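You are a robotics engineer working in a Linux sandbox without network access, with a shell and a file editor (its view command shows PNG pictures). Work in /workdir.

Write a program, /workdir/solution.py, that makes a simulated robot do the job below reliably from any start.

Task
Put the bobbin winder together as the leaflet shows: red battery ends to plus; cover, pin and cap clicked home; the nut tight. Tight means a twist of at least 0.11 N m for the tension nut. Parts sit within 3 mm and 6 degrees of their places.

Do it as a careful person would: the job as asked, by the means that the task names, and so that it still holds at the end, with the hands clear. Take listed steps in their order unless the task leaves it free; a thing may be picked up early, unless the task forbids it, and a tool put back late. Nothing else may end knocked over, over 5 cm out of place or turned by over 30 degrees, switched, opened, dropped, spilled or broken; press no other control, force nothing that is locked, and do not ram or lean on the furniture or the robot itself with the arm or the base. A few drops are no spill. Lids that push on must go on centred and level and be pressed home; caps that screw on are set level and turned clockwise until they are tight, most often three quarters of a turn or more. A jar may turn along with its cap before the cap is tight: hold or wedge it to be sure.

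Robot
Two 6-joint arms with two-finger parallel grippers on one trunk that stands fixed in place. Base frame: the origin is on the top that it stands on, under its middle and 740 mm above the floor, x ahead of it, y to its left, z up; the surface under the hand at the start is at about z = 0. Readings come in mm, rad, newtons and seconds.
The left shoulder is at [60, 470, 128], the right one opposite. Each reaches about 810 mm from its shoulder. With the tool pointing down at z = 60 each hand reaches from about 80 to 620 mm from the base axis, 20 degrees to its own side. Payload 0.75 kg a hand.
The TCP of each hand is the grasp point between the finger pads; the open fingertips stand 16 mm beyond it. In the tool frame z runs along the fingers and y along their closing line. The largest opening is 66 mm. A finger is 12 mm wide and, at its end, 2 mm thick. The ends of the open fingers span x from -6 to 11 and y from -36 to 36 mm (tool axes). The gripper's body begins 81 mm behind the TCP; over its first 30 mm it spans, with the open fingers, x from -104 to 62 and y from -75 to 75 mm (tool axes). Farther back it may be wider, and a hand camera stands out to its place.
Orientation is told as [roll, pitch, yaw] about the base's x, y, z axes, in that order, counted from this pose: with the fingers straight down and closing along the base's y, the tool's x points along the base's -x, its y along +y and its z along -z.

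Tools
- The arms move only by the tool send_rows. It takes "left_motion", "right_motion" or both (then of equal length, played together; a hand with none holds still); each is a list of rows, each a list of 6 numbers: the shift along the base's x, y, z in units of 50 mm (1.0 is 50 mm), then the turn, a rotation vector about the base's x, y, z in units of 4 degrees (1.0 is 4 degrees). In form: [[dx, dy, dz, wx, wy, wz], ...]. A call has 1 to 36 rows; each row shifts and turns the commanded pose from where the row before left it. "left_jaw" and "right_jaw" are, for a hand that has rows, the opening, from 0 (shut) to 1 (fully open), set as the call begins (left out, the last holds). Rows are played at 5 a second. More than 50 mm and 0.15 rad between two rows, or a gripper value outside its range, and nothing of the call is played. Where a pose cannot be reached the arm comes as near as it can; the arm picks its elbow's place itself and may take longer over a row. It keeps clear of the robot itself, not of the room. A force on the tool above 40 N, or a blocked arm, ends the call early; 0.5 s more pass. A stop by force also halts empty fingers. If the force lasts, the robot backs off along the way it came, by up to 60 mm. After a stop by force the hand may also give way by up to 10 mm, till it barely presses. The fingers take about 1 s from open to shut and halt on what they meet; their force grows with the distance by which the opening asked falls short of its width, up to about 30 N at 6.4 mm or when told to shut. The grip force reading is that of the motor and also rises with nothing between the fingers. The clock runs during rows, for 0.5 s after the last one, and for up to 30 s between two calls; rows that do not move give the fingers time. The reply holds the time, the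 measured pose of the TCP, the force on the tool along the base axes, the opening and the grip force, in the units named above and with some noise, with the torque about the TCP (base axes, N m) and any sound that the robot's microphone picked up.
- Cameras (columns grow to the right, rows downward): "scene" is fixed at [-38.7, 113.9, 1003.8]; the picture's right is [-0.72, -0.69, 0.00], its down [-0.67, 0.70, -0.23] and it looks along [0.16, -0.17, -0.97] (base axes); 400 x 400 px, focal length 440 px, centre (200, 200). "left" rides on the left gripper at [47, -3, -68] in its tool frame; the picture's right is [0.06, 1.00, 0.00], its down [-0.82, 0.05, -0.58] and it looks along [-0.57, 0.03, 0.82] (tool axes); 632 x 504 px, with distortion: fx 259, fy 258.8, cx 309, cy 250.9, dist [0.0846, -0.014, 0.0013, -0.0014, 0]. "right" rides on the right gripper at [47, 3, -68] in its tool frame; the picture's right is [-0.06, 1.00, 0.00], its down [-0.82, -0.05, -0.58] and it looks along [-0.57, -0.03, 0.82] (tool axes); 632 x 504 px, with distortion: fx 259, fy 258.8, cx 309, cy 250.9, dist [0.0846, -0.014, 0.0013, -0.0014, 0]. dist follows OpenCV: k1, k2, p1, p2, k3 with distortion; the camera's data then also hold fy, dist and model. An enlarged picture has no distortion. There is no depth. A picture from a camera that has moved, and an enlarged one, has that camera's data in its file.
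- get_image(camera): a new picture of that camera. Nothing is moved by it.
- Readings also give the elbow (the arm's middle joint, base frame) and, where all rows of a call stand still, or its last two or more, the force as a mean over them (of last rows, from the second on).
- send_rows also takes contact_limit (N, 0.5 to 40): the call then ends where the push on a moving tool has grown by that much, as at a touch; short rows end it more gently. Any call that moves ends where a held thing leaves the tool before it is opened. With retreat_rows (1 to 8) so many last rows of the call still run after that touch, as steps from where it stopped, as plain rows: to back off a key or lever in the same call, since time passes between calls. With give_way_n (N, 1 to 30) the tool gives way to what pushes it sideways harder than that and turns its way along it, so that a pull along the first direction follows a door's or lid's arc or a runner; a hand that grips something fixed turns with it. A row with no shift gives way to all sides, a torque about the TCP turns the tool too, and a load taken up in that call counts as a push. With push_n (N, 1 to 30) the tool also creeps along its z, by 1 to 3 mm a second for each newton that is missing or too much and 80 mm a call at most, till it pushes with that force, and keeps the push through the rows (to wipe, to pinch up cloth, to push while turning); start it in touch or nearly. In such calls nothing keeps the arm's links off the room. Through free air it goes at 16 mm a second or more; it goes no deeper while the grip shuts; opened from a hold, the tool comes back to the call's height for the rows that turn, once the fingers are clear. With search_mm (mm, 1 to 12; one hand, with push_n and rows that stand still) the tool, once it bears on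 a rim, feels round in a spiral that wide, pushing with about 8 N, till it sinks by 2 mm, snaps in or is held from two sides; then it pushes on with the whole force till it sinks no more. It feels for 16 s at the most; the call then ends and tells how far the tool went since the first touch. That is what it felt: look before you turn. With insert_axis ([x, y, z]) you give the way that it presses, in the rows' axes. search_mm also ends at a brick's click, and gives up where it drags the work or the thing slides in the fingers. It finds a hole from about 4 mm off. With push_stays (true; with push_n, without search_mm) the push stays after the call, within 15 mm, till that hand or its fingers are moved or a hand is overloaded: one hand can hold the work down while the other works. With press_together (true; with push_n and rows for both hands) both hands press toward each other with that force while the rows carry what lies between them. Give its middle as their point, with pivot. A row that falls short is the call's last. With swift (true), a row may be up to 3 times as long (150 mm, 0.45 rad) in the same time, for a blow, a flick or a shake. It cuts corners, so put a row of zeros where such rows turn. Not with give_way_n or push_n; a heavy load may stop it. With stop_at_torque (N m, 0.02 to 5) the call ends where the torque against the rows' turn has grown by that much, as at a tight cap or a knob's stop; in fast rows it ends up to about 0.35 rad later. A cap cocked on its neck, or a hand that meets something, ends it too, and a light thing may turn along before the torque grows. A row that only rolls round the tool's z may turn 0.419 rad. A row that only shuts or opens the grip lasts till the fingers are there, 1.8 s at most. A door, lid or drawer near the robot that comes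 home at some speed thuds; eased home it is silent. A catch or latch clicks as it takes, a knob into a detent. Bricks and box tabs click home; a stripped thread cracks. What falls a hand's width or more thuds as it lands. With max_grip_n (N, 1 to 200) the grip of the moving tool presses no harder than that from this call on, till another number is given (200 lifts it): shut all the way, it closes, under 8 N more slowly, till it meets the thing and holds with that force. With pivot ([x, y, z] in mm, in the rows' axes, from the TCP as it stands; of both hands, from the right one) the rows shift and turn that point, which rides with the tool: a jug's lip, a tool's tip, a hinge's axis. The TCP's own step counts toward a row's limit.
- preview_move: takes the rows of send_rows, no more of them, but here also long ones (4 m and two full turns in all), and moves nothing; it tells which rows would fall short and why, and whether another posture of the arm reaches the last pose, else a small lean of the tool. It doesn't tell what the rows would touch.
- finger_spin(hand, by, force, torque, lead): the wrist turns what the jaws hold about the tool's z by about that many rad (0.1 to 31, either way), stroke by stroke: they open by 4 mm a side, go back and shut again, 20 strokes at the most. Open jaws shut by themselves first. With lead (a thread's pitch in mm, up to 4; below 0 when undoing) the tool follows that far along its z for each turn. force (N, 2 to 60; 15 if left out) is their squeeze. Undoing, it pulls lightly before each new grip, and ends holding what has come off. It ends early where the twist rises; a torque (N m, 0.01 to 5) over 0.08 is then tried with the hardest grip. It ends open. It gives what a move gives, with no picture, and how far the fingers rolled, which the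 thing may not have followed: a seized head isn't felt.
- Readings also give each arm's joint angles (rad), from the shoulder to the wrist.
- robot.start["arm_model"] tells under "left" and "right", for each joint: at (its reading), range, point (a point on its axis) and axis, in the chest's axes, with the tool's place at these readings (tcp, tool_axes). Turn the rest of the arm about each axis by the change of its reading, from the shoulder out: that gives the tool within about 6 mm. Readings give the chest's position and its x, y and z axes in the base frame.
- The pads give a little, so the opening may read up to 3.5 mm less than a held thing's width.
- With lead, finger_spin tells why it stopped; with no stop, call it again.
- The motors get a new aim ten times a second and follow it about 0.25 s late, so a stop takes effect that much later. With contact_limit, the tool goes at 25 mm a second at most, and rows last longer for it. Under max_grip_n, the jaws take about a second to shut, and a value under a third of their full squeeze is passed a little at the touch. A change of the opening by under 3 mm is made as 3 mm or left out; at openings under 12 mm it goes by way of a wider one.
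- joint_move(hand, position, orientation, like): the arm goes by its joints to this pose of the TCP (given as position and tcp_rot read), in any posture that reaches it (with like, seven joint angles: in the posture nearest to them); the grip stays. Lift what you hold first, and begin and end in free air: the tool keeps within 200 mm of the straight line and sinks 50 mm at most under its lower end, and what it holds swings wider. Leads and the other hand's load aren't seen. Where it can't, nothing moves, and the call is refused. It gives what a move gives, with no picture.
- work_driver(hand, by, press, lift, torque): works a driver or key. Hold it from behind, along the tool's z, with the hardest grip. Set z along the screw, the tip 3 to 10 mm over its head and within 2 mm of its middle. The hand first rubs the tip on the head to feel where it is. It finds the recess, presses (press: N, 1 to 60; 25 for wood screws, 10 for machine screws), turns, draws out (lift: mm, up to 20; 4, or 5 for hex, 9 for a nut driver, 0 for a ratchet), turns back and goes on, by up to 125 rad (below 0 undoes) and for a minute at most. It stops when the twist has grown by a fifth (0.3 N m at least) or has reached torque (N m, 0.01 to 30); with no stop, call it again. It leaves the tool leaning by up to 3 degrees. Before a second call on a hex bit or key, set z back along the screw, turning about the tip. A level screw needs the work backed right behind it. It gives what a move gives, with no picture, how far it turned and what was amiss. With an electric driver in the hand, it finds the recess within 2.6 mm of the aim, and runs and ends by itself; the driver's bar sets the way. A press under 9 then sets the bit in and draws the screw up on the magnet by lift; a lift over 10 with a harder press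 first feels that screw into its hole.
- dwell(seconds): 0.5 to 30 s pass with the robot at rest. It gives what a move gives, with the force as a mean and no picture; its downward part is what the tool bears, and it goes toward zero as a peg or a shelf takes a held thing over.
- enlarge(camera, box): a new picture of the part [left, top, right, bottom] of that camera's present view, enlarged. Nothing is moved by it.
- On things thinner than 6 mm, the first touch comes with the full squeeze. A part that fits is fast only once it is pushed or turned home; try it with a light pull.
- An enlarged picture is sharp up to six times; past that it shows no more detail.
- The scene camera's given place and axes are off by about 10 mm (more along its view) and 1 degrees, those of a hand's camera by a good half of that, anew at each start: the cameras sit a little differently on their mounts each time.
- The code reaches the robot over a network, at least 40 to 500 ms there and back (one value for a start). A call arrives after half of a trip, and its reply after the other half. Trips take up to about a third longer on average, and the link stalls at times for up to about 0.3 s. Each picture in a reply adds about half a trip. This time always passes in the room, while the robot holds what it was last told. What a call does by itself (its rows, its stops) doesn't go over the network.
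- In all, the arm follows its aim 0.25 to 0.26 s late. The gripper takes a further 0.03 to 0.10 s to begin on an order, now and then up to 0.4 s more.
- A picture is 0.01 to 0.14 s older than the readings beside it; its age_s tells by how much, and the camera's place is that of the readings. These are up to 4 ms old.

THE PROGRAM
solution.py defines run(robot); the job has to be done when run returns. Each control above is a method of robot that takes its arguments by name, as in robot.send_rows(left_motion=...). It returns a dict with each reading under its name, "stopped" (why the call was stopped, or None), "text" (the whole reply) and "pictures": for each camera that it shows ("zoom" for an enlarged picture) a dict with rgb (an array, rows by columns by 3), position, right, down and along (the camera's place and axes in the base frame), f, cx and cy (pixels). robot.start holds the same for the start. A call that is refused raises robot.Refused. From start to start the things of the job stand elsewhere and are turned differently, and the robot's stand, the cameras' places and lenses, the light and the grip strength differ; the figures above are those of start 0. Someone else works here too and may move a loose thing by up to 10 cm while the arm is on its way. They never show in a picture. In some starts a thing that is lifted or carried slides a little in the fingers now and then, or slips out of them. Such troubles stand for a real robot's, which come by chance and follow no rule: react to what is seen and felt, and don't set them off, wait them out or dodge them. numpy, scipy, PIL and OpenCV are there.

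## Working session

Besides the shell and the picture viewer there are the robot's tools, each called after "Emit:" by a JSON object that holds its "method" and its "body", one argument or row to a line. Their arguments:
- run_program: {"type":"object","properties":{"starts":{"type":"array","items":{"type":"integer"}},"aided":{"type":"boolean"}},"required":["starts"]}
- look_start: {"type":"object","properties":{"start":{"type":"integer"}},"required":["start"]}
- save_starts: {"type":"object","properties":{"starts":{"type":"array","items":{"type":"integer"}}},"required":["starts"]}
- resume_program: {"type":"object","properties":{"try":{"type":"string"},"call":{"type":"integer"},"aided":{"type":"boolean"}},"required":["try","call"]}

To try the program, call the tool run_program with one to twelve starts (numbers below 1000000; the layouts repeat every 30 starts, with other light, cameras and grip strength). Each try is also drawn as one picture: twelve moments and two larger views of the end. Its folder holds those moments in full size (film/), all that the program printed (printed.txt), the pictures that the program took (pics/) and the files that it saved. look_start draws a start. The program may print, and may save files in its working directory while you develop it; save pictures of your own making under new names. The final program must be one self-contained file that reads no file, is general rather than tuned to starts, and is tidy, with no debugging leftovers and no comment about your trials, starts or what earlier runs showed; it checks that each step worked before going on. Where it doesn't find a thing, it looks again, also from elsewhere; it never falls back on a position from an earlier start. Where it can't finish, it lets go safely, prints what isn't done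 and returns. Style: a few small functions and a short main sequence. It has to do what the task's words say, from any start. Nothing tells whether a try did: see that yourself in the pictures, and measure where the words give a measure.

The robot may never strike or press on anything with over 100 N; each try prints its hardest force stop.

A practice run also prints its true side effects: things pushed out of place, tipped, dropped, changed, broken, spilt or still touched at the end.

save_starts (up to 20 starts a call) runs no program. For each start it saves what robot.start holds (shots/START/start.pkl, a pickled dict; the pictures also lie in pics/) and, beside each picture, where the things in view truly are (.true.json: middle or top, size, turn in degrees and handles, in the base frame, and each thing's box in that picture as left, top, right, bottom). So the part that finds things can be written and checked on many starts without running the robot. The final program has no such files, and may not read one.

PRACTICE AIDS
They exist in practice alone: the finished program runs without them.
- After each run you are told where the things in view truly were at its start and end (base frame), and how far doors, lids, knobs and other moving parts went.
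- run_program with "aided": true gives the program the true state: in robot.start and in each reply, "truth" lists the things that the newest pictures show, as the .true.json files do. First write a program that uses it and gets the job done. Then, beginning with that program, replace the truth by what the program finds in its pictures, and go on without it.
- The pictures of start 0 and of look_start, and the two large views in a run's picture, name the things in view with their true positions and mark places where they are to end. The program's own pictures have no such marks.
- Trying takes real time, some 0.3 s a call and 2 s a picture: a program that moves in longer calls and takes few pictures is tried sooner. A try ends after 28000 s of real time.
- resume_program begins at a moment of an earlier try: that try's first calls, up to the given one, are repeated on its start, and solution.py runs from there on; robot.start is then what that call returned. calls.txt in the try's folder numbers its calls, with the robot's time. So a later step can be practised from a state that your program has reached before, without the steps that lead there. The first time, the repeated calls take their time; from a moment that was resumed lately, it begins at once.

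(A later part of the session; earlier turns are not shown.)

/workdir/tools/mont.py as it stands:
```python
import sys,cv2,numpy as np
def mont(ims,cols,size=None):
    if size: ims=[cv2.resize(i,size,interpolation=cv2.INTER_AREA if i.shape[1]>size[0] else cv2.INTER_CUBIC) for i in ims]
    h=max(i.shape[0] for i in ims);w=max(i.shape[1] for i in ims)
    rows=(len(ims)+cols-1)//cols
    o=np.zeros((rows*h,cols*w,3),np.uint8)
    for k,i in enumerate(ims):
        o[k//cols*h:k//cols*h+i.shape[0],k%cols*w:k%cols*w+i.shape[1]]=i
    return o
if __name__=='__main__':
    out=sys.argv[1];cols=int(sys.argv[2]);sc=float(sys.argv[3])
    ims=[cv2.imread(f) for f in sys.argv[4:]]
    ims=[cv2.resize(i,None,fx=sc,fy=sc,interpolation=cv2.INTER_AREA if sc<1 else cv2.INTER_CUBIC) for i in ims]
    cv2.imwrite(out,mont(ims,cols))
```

Emit:
{"method": "run_program", "body": {
  "starts": [17,2,6,28],
  "aided": true
}}

```text
start 17: the program ran to its end; ended at 336 s after 164 calls; force stops 0; side effects: none; picture: runs/023_start17/film.png
truly, at the start (base frame, mm): bobbin winder body middle [267.0, 165.0, 42.0], turned -125.0 degrees; battery middle [240.0, -54.0, 15.0], turned 132.0 degrees; battery middle [185.0, -54.0, 15.0], turned 132.0 degrees; spool rest middle [366.0, -107.0, 19.0], turned -89.0 degrees; piecing thread spool middle [556.0, -239.0, 28.0], turned -170.0 degrees; tension disc middle [300.0, -43.0, 18.0], turned -89.0 degrees; tension disc middle [301.0, -93.0, 18.0], turned -89.0 degrees; large bobbin middle [302.0, -243.0, 20.0], turned -89.0 degrees; battery cover middle [212.0, -194.0, 18.0], turned -89.0 degrees; spool pin middle [367.0, -242.0, 57.0], turned -89.0 degrees; spool cap middle [411.0, -331.0, 8.0], turned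 53.0 degrees; tension nut middle [259.0, -149.0, 16.0], turned -168.0 degrees; grey parts tray middle [276.0, -143.0, 13.0], turned -89.0 degrees; bobbin winder leaflet middle [582.0, 24.0, 133.0], turned -91.0 degrees
truly, at the end (base frame, mm): bobbin winder body middle [267.0, 165.0, 42.0], turned -125.0 degrees; battery middle [240.0, -54.0, 15.0], turned -41.0 degrees; battery middle [185.0, -54.0, 15.0], turned -41.0 degrees; spool rest middle [366.0, -107.0, 19.0], turned -89.0 degrees; piecing thread spool middle [337.0, 52.0, 28.0], turned -152.0 degrees; tension disc middle [300.0, -43.0, 18.0], turned -89.0 degrees; tension disc middle [301.0, -93.0, 18.0], turned -89.0 degrees; tension spring middle [242.0, -110.0, 15.0], turned -174.0 degrees; large bobbin middle [302.0, -243.0, 20.0], turned -89.0 degrees; battery cover middle [212.0, -194.0, 18.0], turned -89.0 degrees; spool pin middle [320.0, 224.0, 85.0], turned -55.0 degrees; spool cap middle [411.0, -331.0, 8.0], turned 53.0 degrees; tension nut middle [259.0, -149.0, 16.0], turned -168.0 degrees; grey parts tray middle [276.0, -143.0, 13.0], turned -89.0 degrees
 0.7 -0.3 -0.9 -0. ] 1.7s
  [021] measure r spool q=0.68 at [340.4  52.1  -0.7] tilt 0.0 d=[-0.5 -0.2 -0.7  0.   0.   0. ] 1.9s
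    lower r (-0.3,-1.0,58.5|2) (0.1,-0.6,51.9|0) (-0.1,-1.1,51.8|2) (0.1,-0.9,47.2|2) (-0.2,-0.9,40.6|3) (-0.1,-0.8,33.8|2) (0.4,0.0,27.7|3) (0.1,-0.4,20.5|2) (-0.1,-0.5,13.6|1) (-0.4,-0.5,6.8|2) (-0.2,0.0,0.9|6) (0.3,1.1,0.6|7) (1.4,3.4,0.5|12)
   height 0.4421234143835733
   then 0.8009208310688363
  [022] measure l pin q=0.68 at [340.3  57.5   1. ] tilt 0.0 d=[-0.5  0.   1.7 -0.   0.   0. ] 1.6s
    lower l (-0.9,0.1,32.8|3) (0.0,-0.5,3.5|2) (-0.6,0.2,-0.3|3)
    width 6.1 7.4 26.2
  [023] measure_held l pin q=1.00 at [321.2 231.9  90.7] tilt 0.3 d=[ 0.6  0.2  1.1  0.2 -0.5 -0. ] 1.6s
  [024] measure_body l  q=0.88 at [269.8 170.8   0.1] tilt 0.1 d=[-0.9  0.4  0.1 -0.  -0.1 -0. ] 3.6s
    lower l (0.3,-0.1,18.4|3) (0.1,-0.1,13.9|4) (0.2,-0.0,11.6|4) (0.2,-0.3,9.1|5) (2.0,-2.1,6.7|11)
    ! l 313 ['the left tool went since the first touch: [-0.2, 3.2, -6.8]', 'heard: snap', 'stopped in row 10 (left hand): it sank and bears again, or is held from two sides; the commanded pose is now the measured one']
   after search [ 4.3  -2.44 -0.51]
   height -0.4972522702406934
    lower l (0.2,-1.2,-0.3|11) (0.0,-1.5,-0.4|14) (1.1,-2.6,-1.0|17) (1.6,-3.5,-1.2|16) (2.1,-4.0,-2.0|17) (2.4,-4.4,-3.7|17) (2.5,-4.8,-5.0|18) (2.6,-4.7,-5.8|17) (3.0,-5.0,-7.4|18) (2.9,-5.1,-8.3|18) (3.0,-5.3,-9.7|18) (2.8,-5.5,-11.6|18)
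   height after press [  3.53  -3.67 -12.12] 26.7
   seat [-77.17  20.21  23.93]
  real 490 cpu 20 {'send_rows': (109, 387), 'joint_move': (26, 36), 'get_image': (17, 30), 'enlarge': (10, 17)}
rest direct inf
   relay [430.  90.   0.] inf
Traceback (most recent call last):
  File "solution.py", line 1106, in run
    try: install(bench, bench.things[name])
         ~~~~~~~^^^^^^^^^^^^^^^^^^^^^^^^^^^
  File "solution.py", line 999, in install
    relay_pin(bench) if part.name == "pin" else relay(bench, part)
                                                ~~~~~^^^^^^^^^^^^^
  File "solution.py", line 969, in relay
    take(bench, bench.right, thing, likeness, hold)
    ~~~~^^^^^^^^^^^^^^^^^^^^^^^^^^^^^^^^^^^^^^^^^^^
  File "solution.py", line 883, in take
    hold_on_thing, opening = inv(thing.pose) @ likeness @ hold, thing.width + thing.room
                             ~~~~~~~~~~~~~~~~^~~~~~~~~~
ValueError: matmul: Input operand 1 does not have enough dimensions (has 0, gufunc core with signature (n?,k),(k,m?)->(n?,m?) requires 1)

start 2: the program ran to its end; ended at 233 s after 130 calls; force stops 0; side effects: none; picture: runs/023_start2/film.png
truly, at the start (base frame, mm): bobbin winder body middle [256.0, 173.0, 42.0], turned -70.0 degrees; battery middle [228.0, -56.0, 15.0], turned 126.0 degrees; battery middle [174.0, -61.0, 15.0], turned 126.0 degrees; spool rest middle [358.0, -99.0, 19.0], turned -85.0 degrees; piecing thread spool middle [543.0, -291.0, 28.0], turned 107.0 degrees; tension disc middle [287.0, -40.0, 18.0], turned -85.0 degrees; tension disc middle [292.0, -90.0, 18.0], turned -85.0 degrees; tension spring middle [311.0, -193.0, 15.0], turned -75.0 degrees; large bobbin middle [306.0, -239.0, 20.0], turned -85.0 degrees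; battery cover middle [213.0, -221.0, 18.0], turned 96.0 degrees; spool pin middle [371.0, -233.0, 57.0], turned -85.0 degrees; spool cap middle [119.0, -151.0, 8.0], turned -49.0 degrees; tension nut middle [252.0, -170.0, 16.0], turned -90.0 degrees; grey parts tray middle [272.0, -142.0, 13.0], turned -85.0 degrees; bobbin winder leaflet middle [557.0, -1.0, 133.0], turned -84.0 degrees
truly, at the end (base frame, mm): bobbin winder body middle [256.0, 173.0, 42.0], turned -70.0 degrees; battery middle [228.0, -56.0, 15.0], turned 102.0 degrees; battery middle [174.0, -61.0, 15.0], turned 102.0 degrees; spool rest middle [358.0, -99.0, 19.0], turned -85.0 degrees; piecing thread spool middle [543.0, -291.0, 28.0], turned 107.0 degrees; tension disc middle [223.0, 166.0, 48.0], turned -42.0 degrees; tension disc middle [223.0, 166.0, 52.0], turned -69.0 degrees; tension spring middle [275.0, -228.0, 15.0], turned -33.0 degrees; large bobbin middle [306.0, -239.0, 20.0], turned -85.0 degrees; battery cover middle [213.0, -221.0, 18.0], turned 96.0 degrees; spool cap middle [119.0, -151.0, 8.0], turned -49.0 degrees; tension nut middle [252.0, -170.0, 16.0], turned -90.0 degrees; grey parts tray middle [272.0, -142.0, 13.0], turned -85.0 degrees; bobbin winder leaflet middle [557.0, -1.0, 133.0], turned -84.0 degrees
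 ] -70.51445789037645 [ 276.83 -144.17] -84.76531180028611
first disc direct 3.222622474686174
  [017] measure l first disc q=0.97 at [292.2 -42.2  17.9] tilt 0.0 d=[-1.1 -0.3  1.9  0.  -0.   0. ] 1.3s
    lower l (-0.3,1.3,7.9|1) (-0.0,0.6,1.4|1) (0.3,-0.4,-0.8|2)
    width 24.1 25 9.6
  [018] measure_held l first disc q=0.96 at [229.3 166.2 121.9] tilt 1.6 d=[ 0.1 -0.2  0.3  0.  -1.9 -0. ] 1.7s
  [019] measure_body l  q=0.83 at [263.4 170.5  -0.1] tilt 0.0 d=[ 0.7  0.1 -0.1  0.  -0.  -0.1] 3.9s
    lower l (-0.3,-0.2,42.8|2) (-0.5,-0.3,38.3|6) (-0.6,-0.5,37.4|7) (-0.9,-0.0,31.4|3) (-0.9,-0.1,24.7|3) (-1.0,-0.3,17.4|3) (-1.3,-0.4,10.0|3) (-0.9,-0.4,1.9|4) (-1.0,-0.4,0.4|9) (-0.9,-0.8,-1.0|9) (-0.6,-1.6,-3.3|8)
   height -3.2455787004876413
   seat [ -3.72 -35.05  42.74]
  real 268 cpu 14 {'send_rows': (52, 194), 'joint_move': (19, 24), 'get_image': (17, 28), 'enlarge': (5, 7)}
second disc direct 4.429550473236148
  [020] measure l second disc q=0.90 at [296.5 -92.3  18.1] tilt 0.0 d=[-0.8  0.5  2.1  0.  -0.   0. ] 1.7s
    lower l (-0.7,0.8,6.1|2) (-0.3,-0.3,2.4|2) (-0.2,-0.5,-0.6|2)
  [021] measure_held l second disc q=0.95 at [229.9 164.2 122.5] tilt 0.6 d=[-0.4 -0.1  0.3  0.3  0.1 -0. ] 1.6s
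  [022] measure_body l  q=0.84 at [263.1 170.3  -0. ] tilt 0.2 d=[ 0.1 -0.4  0.   0.1 -0.1  0. ] 3.4s
    lower l (0.1,0.5,38.8|2) (-0.2,0.2,34.5|6) (-0.6,0.6,30.9|2) (-0.7,0.1,28.2|2) (-0.6,-0.2,20.6|3) (-0.6,0.1,13.0|3) (-0.7,-0.2,6.3|3) (-0.6,-0.4,2.1|8) (-0.2,-0.7,0.7|9) (-0.1,-1.5,-0.7|10)
   height -0.7065197494979785
   seat [ -3.66 -34.56  49.29]
  real 365 cpu 16 {'send_rows': (78, 279), 'joint_move': (21, 28), 'get_image': (18, 30), 'enlarge': (8, 12)}
spring direct 14.335060323102752
   relay [260. -30.   8.] 4.140146670420286
  [023] measure r spring q=0.06 at [ 312.7 -191.4    8.1] tilt 0.0 d=[-0.7 -0.1  0.1  0.  -0.   0. ] 1.3s
Traceback (most recent call last):
  File "solution.py", line 1106, in run
    try: install(bench, bench.things[name])
         ~~~~~~~^^^^^^^^^^^^^^^^^^^^^^^^^^^
  File "solution.py", line 999, in install
    relay_pin(bench) if part.name == "pin" else relay(bench, part)
                                                ~~~~~^^^^^^^^^^^^^
  File "solution.py", line 969, in relay
    take(bench, bench.right, thing, likeness, hold)
    ~~~~^^^^^^^^^^^^^^^^^^^^^^^^^^^^^^^^^^^^^^^^^^^
  File "solution.py", line 888, in take
    raise Setback(f"the {thing.name} is not where it was")
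<run_path>.Setback: the spring is not where it was

start 6: the program ran to its end; ended at 319 s after 163 calls; force stops 0; side effects: none; picture: runs/023_start6/film.png
truly, at the start (base frame, mm): bobbin winder body middle [227.0, 104.0, 42.0], turned -93.0 degrees; battery middle [247.0, -112.0, 15.0], turned 122.0 degrees; battery middle [192.0, -115.0, 15.0], turned 122.0 degrees; spool rest middle [374.0, -162.0, 19.0], turned -88.0 degrees; piecing thread spool middle [377.0, -16.0, 28.0], turned 121.0 degrees; tension disc middle [306.0, -100.0, 18.0], turned -88.0 degrees; tension disc middle [308.0, -150.0, 18.0], turned -88.0 degrees; tension spring middle [276.0, -239.0, 15.0], turned 2.0 degrees; large bobbin middle [314.0, -300.0, 20.0], turned -88.0 degrees; battery cover middle [209.0, -271.0, 18.0], turned -111.0 degrees; spool pin middle [379.0, -297.0, 57.0], turned -88.0 degrees; spool cap middle [464.0, -326.0, 8.0], turned -8.0 degrees; tension nut middle [312.0, -250.0, 16.0], turned -88.0 degrees; grey parts tray middle [285.0, -201.0, 13.0], turned -88.0 degrees; bobbin winder leaflet middle [544.0, -34.0, 133.0], turned -92.0 degrees
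truly, at the end (base frame, mm): bobbin winder body middle [227.0, 105.0, 42.0], turned -93.0 degrees; battery middle [247.0, -112.0, 15.0], turned -24.0 degrees; battery middle [192.0, -115.0, 15.0], turned -24.0 degrees; spool rest middle [374.0, -162.0, 19.0], turned -88.0 degrees; piecing thread spool middle [355.0, 9.0, 28.0], turned 135.0 degrees; tension disc middle [306.0, -100.0, 18.0], turned -88.0 degrees; tension disc middle [308.0, -150.0, 18.0], turned -88.0 degrees; tension spring middle [276.0, -239.0, 15.0], turned 2.0 degrees; large bobbin middle [314.0, -300.0, 20.0], turned -88.0 degrees; battery cover middle [209.0, -271.0, 18.0], turned -111.0 degrees; spool pin middle [242.0, 185.0, 85.0], turned -31.0 degrees; spool cap middle [464.0, -326.0, 8.0], turned -8.0 degrees; tension nut middle [312.0, -250.0, 16.0], turned -88.0 degrees; grey parts tray middle [285.0, -201.0, 13.0], turned -88.0 degrees; bobbin winder leaflet middle [544.0, -34.0, 133.0], turned -92.0 degrees
-0.4,3.5|2) (-0.1,-0.5,0.9|2)
    width 6.2 7.4 27.8
  [019] measure_held r pin q=0.92 at [360.7   8.8  97.3] tilt 0.4 d=[ 0.   0.1  0.1  0.2 -0.9 -0. ] 1.9s
  [020] measure r spool q=0.79 at [360.    8.7   0.5] tilt 0.1 d=[-0.3  0.   0.5 -0.1 -0.  -0. ] 1.8s
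    lower r (-0.0,-1.0,59.0|1) (0.1,0.4,55.3|2) (-0.1,0.5,52.7|2) (-0.1,0.2,46.7|3) (-0.3,0.5,43.3|2) (-0.6,-0.3,31.8|2) (-1.0,-0.9,26.7|1) (-0.2,0.4,19.6|3) (-0.6,0.1,13.1|2) (-1.0,-0.8,4.3|2) (-0.4,0.6,2.3|7) (0.5,1.9,2.1|9)
   height 2.0649579504155895
   then 2.6794222884359673
  [021] measure l pin q=0.82 at [357.5  11.2   2.7] tilt 0.1 d=[ 0.7 -0.2  2.2 -0.  -0.  -0. ] 1.7s
    lower l (0.4,0.5,32.2|2) (0.2,0.5,3.8|2) (-0.0,0.6,-0.3|1)
    width 6.2 7.4 26.3
  [022] measure_held l pin q=0.97 at [242.2 186.7  89.9] tilt 0.9 d=[ 0.1  0.3 -0.6  0.3 -1.1 -0. ] 1.5s
  [023] measure_body l  q=0.89 at [228.2 107.2  -0.4] tilt 0.1 d=[-0.1 -0.8 -0.4  0.1  0.   0. ] 3.5s
    lower l (-0.5,0.8,19.1|2) (0.2,-0.3,13.6|6) (0.2,-0.5,11.6|5) (0.5,-0.5,8.8|5) (2.3,-3.0,6.7|12)
    ! l 296 ['the left tool went since the first touch: [-3.4, -1.3, -8.8]']
   after search [ 2.16 -7.35 -2.74]
   height -2.764631027963617
    ! l 299 ['heard: snap']
    lower l (-0.6,0.4,-2.5|14) (-0.2,-0.2,-3.2|16) (0.7,-1.3,-3.8|17) (0.7,-1.4,-4.6|18) (0.9,-1.9,-5.0|19) (1.0,-2.4,-5.8|18) (1.3,-2.5,-7.5|19) (1.5,-2.7,-10.0|19) (1.5,-2.3,-12.3|19) (1.4,-1.9,-13.6|18) (1.6,-2.3,-16.0|18) (1.9,-2.4,-17.7|18)
   height after press [ -0.    -5.75 -20.58] 26.8
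   seat [-70.72  14.23  15.51]
  real 466 cpu 19 {'send_rows': (110, 373), 'joint_move': (25, 33), 'get_image': (16, 27), 'enlarge': (10, 15)}
rest direct inf
   relay [350.  90.   0.] inf
Traceback (most recent call last):
  File "solution.py", line 1106, in run
    try: install(bench, bench.things[name])
         ~~~~~~~^^^^^^^^^^^^^^^^^^^^^^^^^^^
  File "solution.py", line 999, in install
    relay_pin(bench) if part.name == "pin" else relay(bench, part)
                                                ~~~~~^^^^^^^^^^^^^
  File "solution.py", line 969, in relay
    take(bench, bench.right, thing, likeness, hold)
    ~~~~^^^^^^^^^^^^^^^^^^^^^^^^^^^^^^^^^^^^^^^^^^^
  File "solution.py", line 883, in take
    hold_on_thing, opening = inv(thing.pose) @ likeness @ hold, thing.width + thing.room
                             ~~~~~~~~~~~~~~~~^~~~~~~~~~
ValueError: matmul: Input operand 1 does not have enough dimensions (has 0, gufunc core with signature (n?,k),(k,m?)->(n?,m?) requires 1)

start 28: the program crashed; ended at 144 s after 80 calls; force stops 0; side effects: none; picture: runs/023_start28/film.png
truly, at the start (base frame, mm): bobbin winder body middle [266.0, 176.0, 42.0], turned -140.0 degrees; battery middle [251.0, -49.0, 15.0], turned 143.0 degrees; battery middle [196.0, -47.0, 15.0], turned 143.0 degrees; spool rest middle [374.0, -110.0, 19.0], turned -92.0 degrees; piecing thread spool middle [440.0, -28.0, 28.0], turned 88.0 degrees; tension disc middle [311.0, -42.0, 18.0], turned -92.0 degrees; tension disc middle [309.0, -92.0, 18.0], turned -92.0 degrees; tension spring middle [307.0, -142.0, 15.0], turned -92.0 degrees; large bobbin middle [303.0, -242.0, 20.0], turned -92.0 degrees; battery cover middle [219.0, -169.0, 18.0], turned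 -51.0 degrees; spool pin middle [368.0, -245.0, 57.0], turned -92.0 degrees; spool cap middle [383.0, -333.0, 8.0], turned -158.0 degrees; tension nut middle [327.0, -194.0, 16.0], turned -7.0 degrees; grey parts tray middle [282.0, -141.0, 13.0], turned -92.0 degrees; bobbin winder leaflet middle [572.0, -3.0, 133.0], turned -90.0 degrees
truly, at the end (base frame, mm): bobbin winder body middle [280.0, 209.0, 42.0], turned -155.0 degrees; battery middle [251.0, -49.0, 15.0], turned 120.0 degrees; battery middle [196.0, -47.0, 15.0], turned 120.0 degrees; spool rest middle [374.0, -110.0, 19.0], turned -92.0 degrees; piecing thread spool middle [440.0, -28.0, 28.0], turned 88.0 degrees; tension disc middle [434.0, -137.0, 13.0], turned 75.0 degrees; tension disc middle [309.0, -92.0, 18.0], turned -92.0 degrees; tension spring middle [307.0, -142.0, 15.0], turned -92.0 degrees; large bobbin middle [303.0, -242.0, 20.0], turned -92.0 degrees; battery cover middle [219.0, -169.0, 18.0], turned -51.0 degrees; spool pin middle [368.0, -244.0, 57.0], turned -92.0 degrees; spool cap middle [383.0, -333.0, 8.0], turned -158.0 degrees; tension nut middle [327.0, -194.0, 16.0], turned -7.0 degrees; grey parts tray middle [282.0, -141.0, 13.0], turned -92.0 degrees; bobbin winder leaflet middle [572.0, -3.0, 133.0], turned -90.0 degrees
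 -2.2  0. ] 1.6s
  [019] measure_body l  q=0.56 at [263.6 173.   -0.2] tilt 0.0 d=[ 0.7  0.7 -0.2 -0.   0.   0. ] 3.7s
    ! l 142 ['stopped in row 4 (left hand): the held thing left the tool; the commanded pose is now the measured one']
    lower l (-0.0,-0.4,42.2|3) (-0.2,0.1,38.3|5) (0.2,-0.4,36.0|5) (0.3,-0.5,34.3|7) (0.5,-0.8,27.7|7)
Traceback (most recent call last):
  File "solution.py", line 1106, in run
    try: install(bench, bench.things[name])
         ~~~~~~~^^^^^^^^^^^^^^^^^^^^^^^^^^^
  File "solution.py", line 1003, in install
    fit_part(bench, arm, part)
    ~~~~~~~~^^^^^^^^^^^^^^^^^^
  File "solution.py", line 936, in fit_part
    print("   height", insert(bench, arm, goal, lead))
                       ~~~~~~^^^^^^^^^^^^^^^^^^^^^^^^
  File "solution.py", line 907, in insert
    arm.lower(goal, tip, stops, lead + 3)
    ~~~~~~~~~^^^^^^^^^^^^^^^^^^^^^^^^^^^^
  File "solution.py", line 1074, in lower
    try: r = _lower(self, goal, point, *a, **k)
             ~~~~~~^^^^^^^^^^^^^^^^^^^^^^^^^^^^
  File "solution.py", line 522, in lower
    self.send([self.leading(q, motion) for q in path])
    ~~~~~~~~~^^^^^^^^^^^^^^^^^^^^^^^^^^^^^^^^^^^^^^^^^
  File "solution.py", line 1072, in m
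    def m(*b, **c): mv(*b, **c); log.append(np.r_[change(goal @ shift(*point), self.pose @ shift(*point))[:3], self.load])
                    ~~^^^^^^^^^
  File "solution.py", line 473, in send
    raise Setback(f"the {self.name} arm was stopped")
<run_path>.Setback: the left arm was stopped
    ! l 144 ['stopped in row 5 (left hand): the held thing left the tool; the commanded pose is now the measured one']
Traceback (most recent call last):
  File "solution.py", line 1110, in run
    park(bench, bench.left)
    ~~~~^^^^^^^^^^^^^^^^^^^
  File "solution.py", line 669, in park
    travel(bench, arm, pose)
    ~~~~~~^^^^^^^^^^^^^^^^^^
  File "solution.py", line 662, in travel
    arm.follow(route(bench, arm, goal), opening)
    ~~~~~~~~~~^^^^^^^^^^^^^^^^^^^^^^^^^^^^^^^^^^
  File "solution.py", line 479, in follow
    self.send(aims + aims[-1:], opening, **options)
    ~~~~~~~~~^^^^^^^^^^^^^^^^^^^^^^^^^^^^^^^^^^^^^^
  File "solution.py", line 473, in send
    raise Setback(f"the {self.name} arm was stopped")
<run_path>.Setback: the left arm was stopped
```

```bash
cd /workdir; python tools/mont.py view/m.png 3 0.8 runs/023_start2/f017.jpg runs/023_start2/f018.jpg runs/023_start28/f018.jpg runs/023_start28/f019.jpg runs/023_start6/f021.jpg runs/023_start6/f022.jpg; sed -n '19,28p' runs/023_start28/printed.txt | cut -c1-200; ls runs/023_start28/film
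```

```text
[ 1.03  0.09 -0.4  -3.7   2.07 -1.  ] [0.82 0.05 0.44] [-0.4  -0.46 -0.01]
[ 0.05 -0.94  1.01 -1.81 -0.76  3.42] [ 0.2  -0.02  0.32] [ 0.15 -0.51  0.03]
[261.72 174.06] -139.93500836730783 [ 276.75 -142.95] -92.53486221749624
first disc direct 3.419600631988807
  [017] measure l first disc q=0.93 at [306.9 -44.3  18.8] tilt 0.0 d=[-0.8  0.7  2.8  0.  -0.  -0. ] 1.3s
    lower l (-0.7,0.2,8.3|2) (-0.5,0.3,2.8|1) (-0.3,0.1,0.3|2)
    width 24.4 25 10.3
  [018] measure_held l first disc q=0.95 at [242.8 203.5 123.9] tilt 2.1 d=[ 0.1 -0.   0.3  0.1 -2.2  0. ] 1.6s
  [019] measure_body l  q=0.56 at [263.6 173.   -0.2] tilt 0.0 d=[ 0.7  0.7 -0.2 -0.   0.   0. ] 3.7s
    ! l 142 ['stopped in row 4 (left hand): the held thing left the tool; the commanded pose is now the measured one']
00_0s.png
01_11s.png
02_23s.png
03_34s.png
04_50s.png
05_63s.png
06_73s.png
07_84s.png
08_98s.png
09_114s.png
10_129s.png
11_144s.png
```

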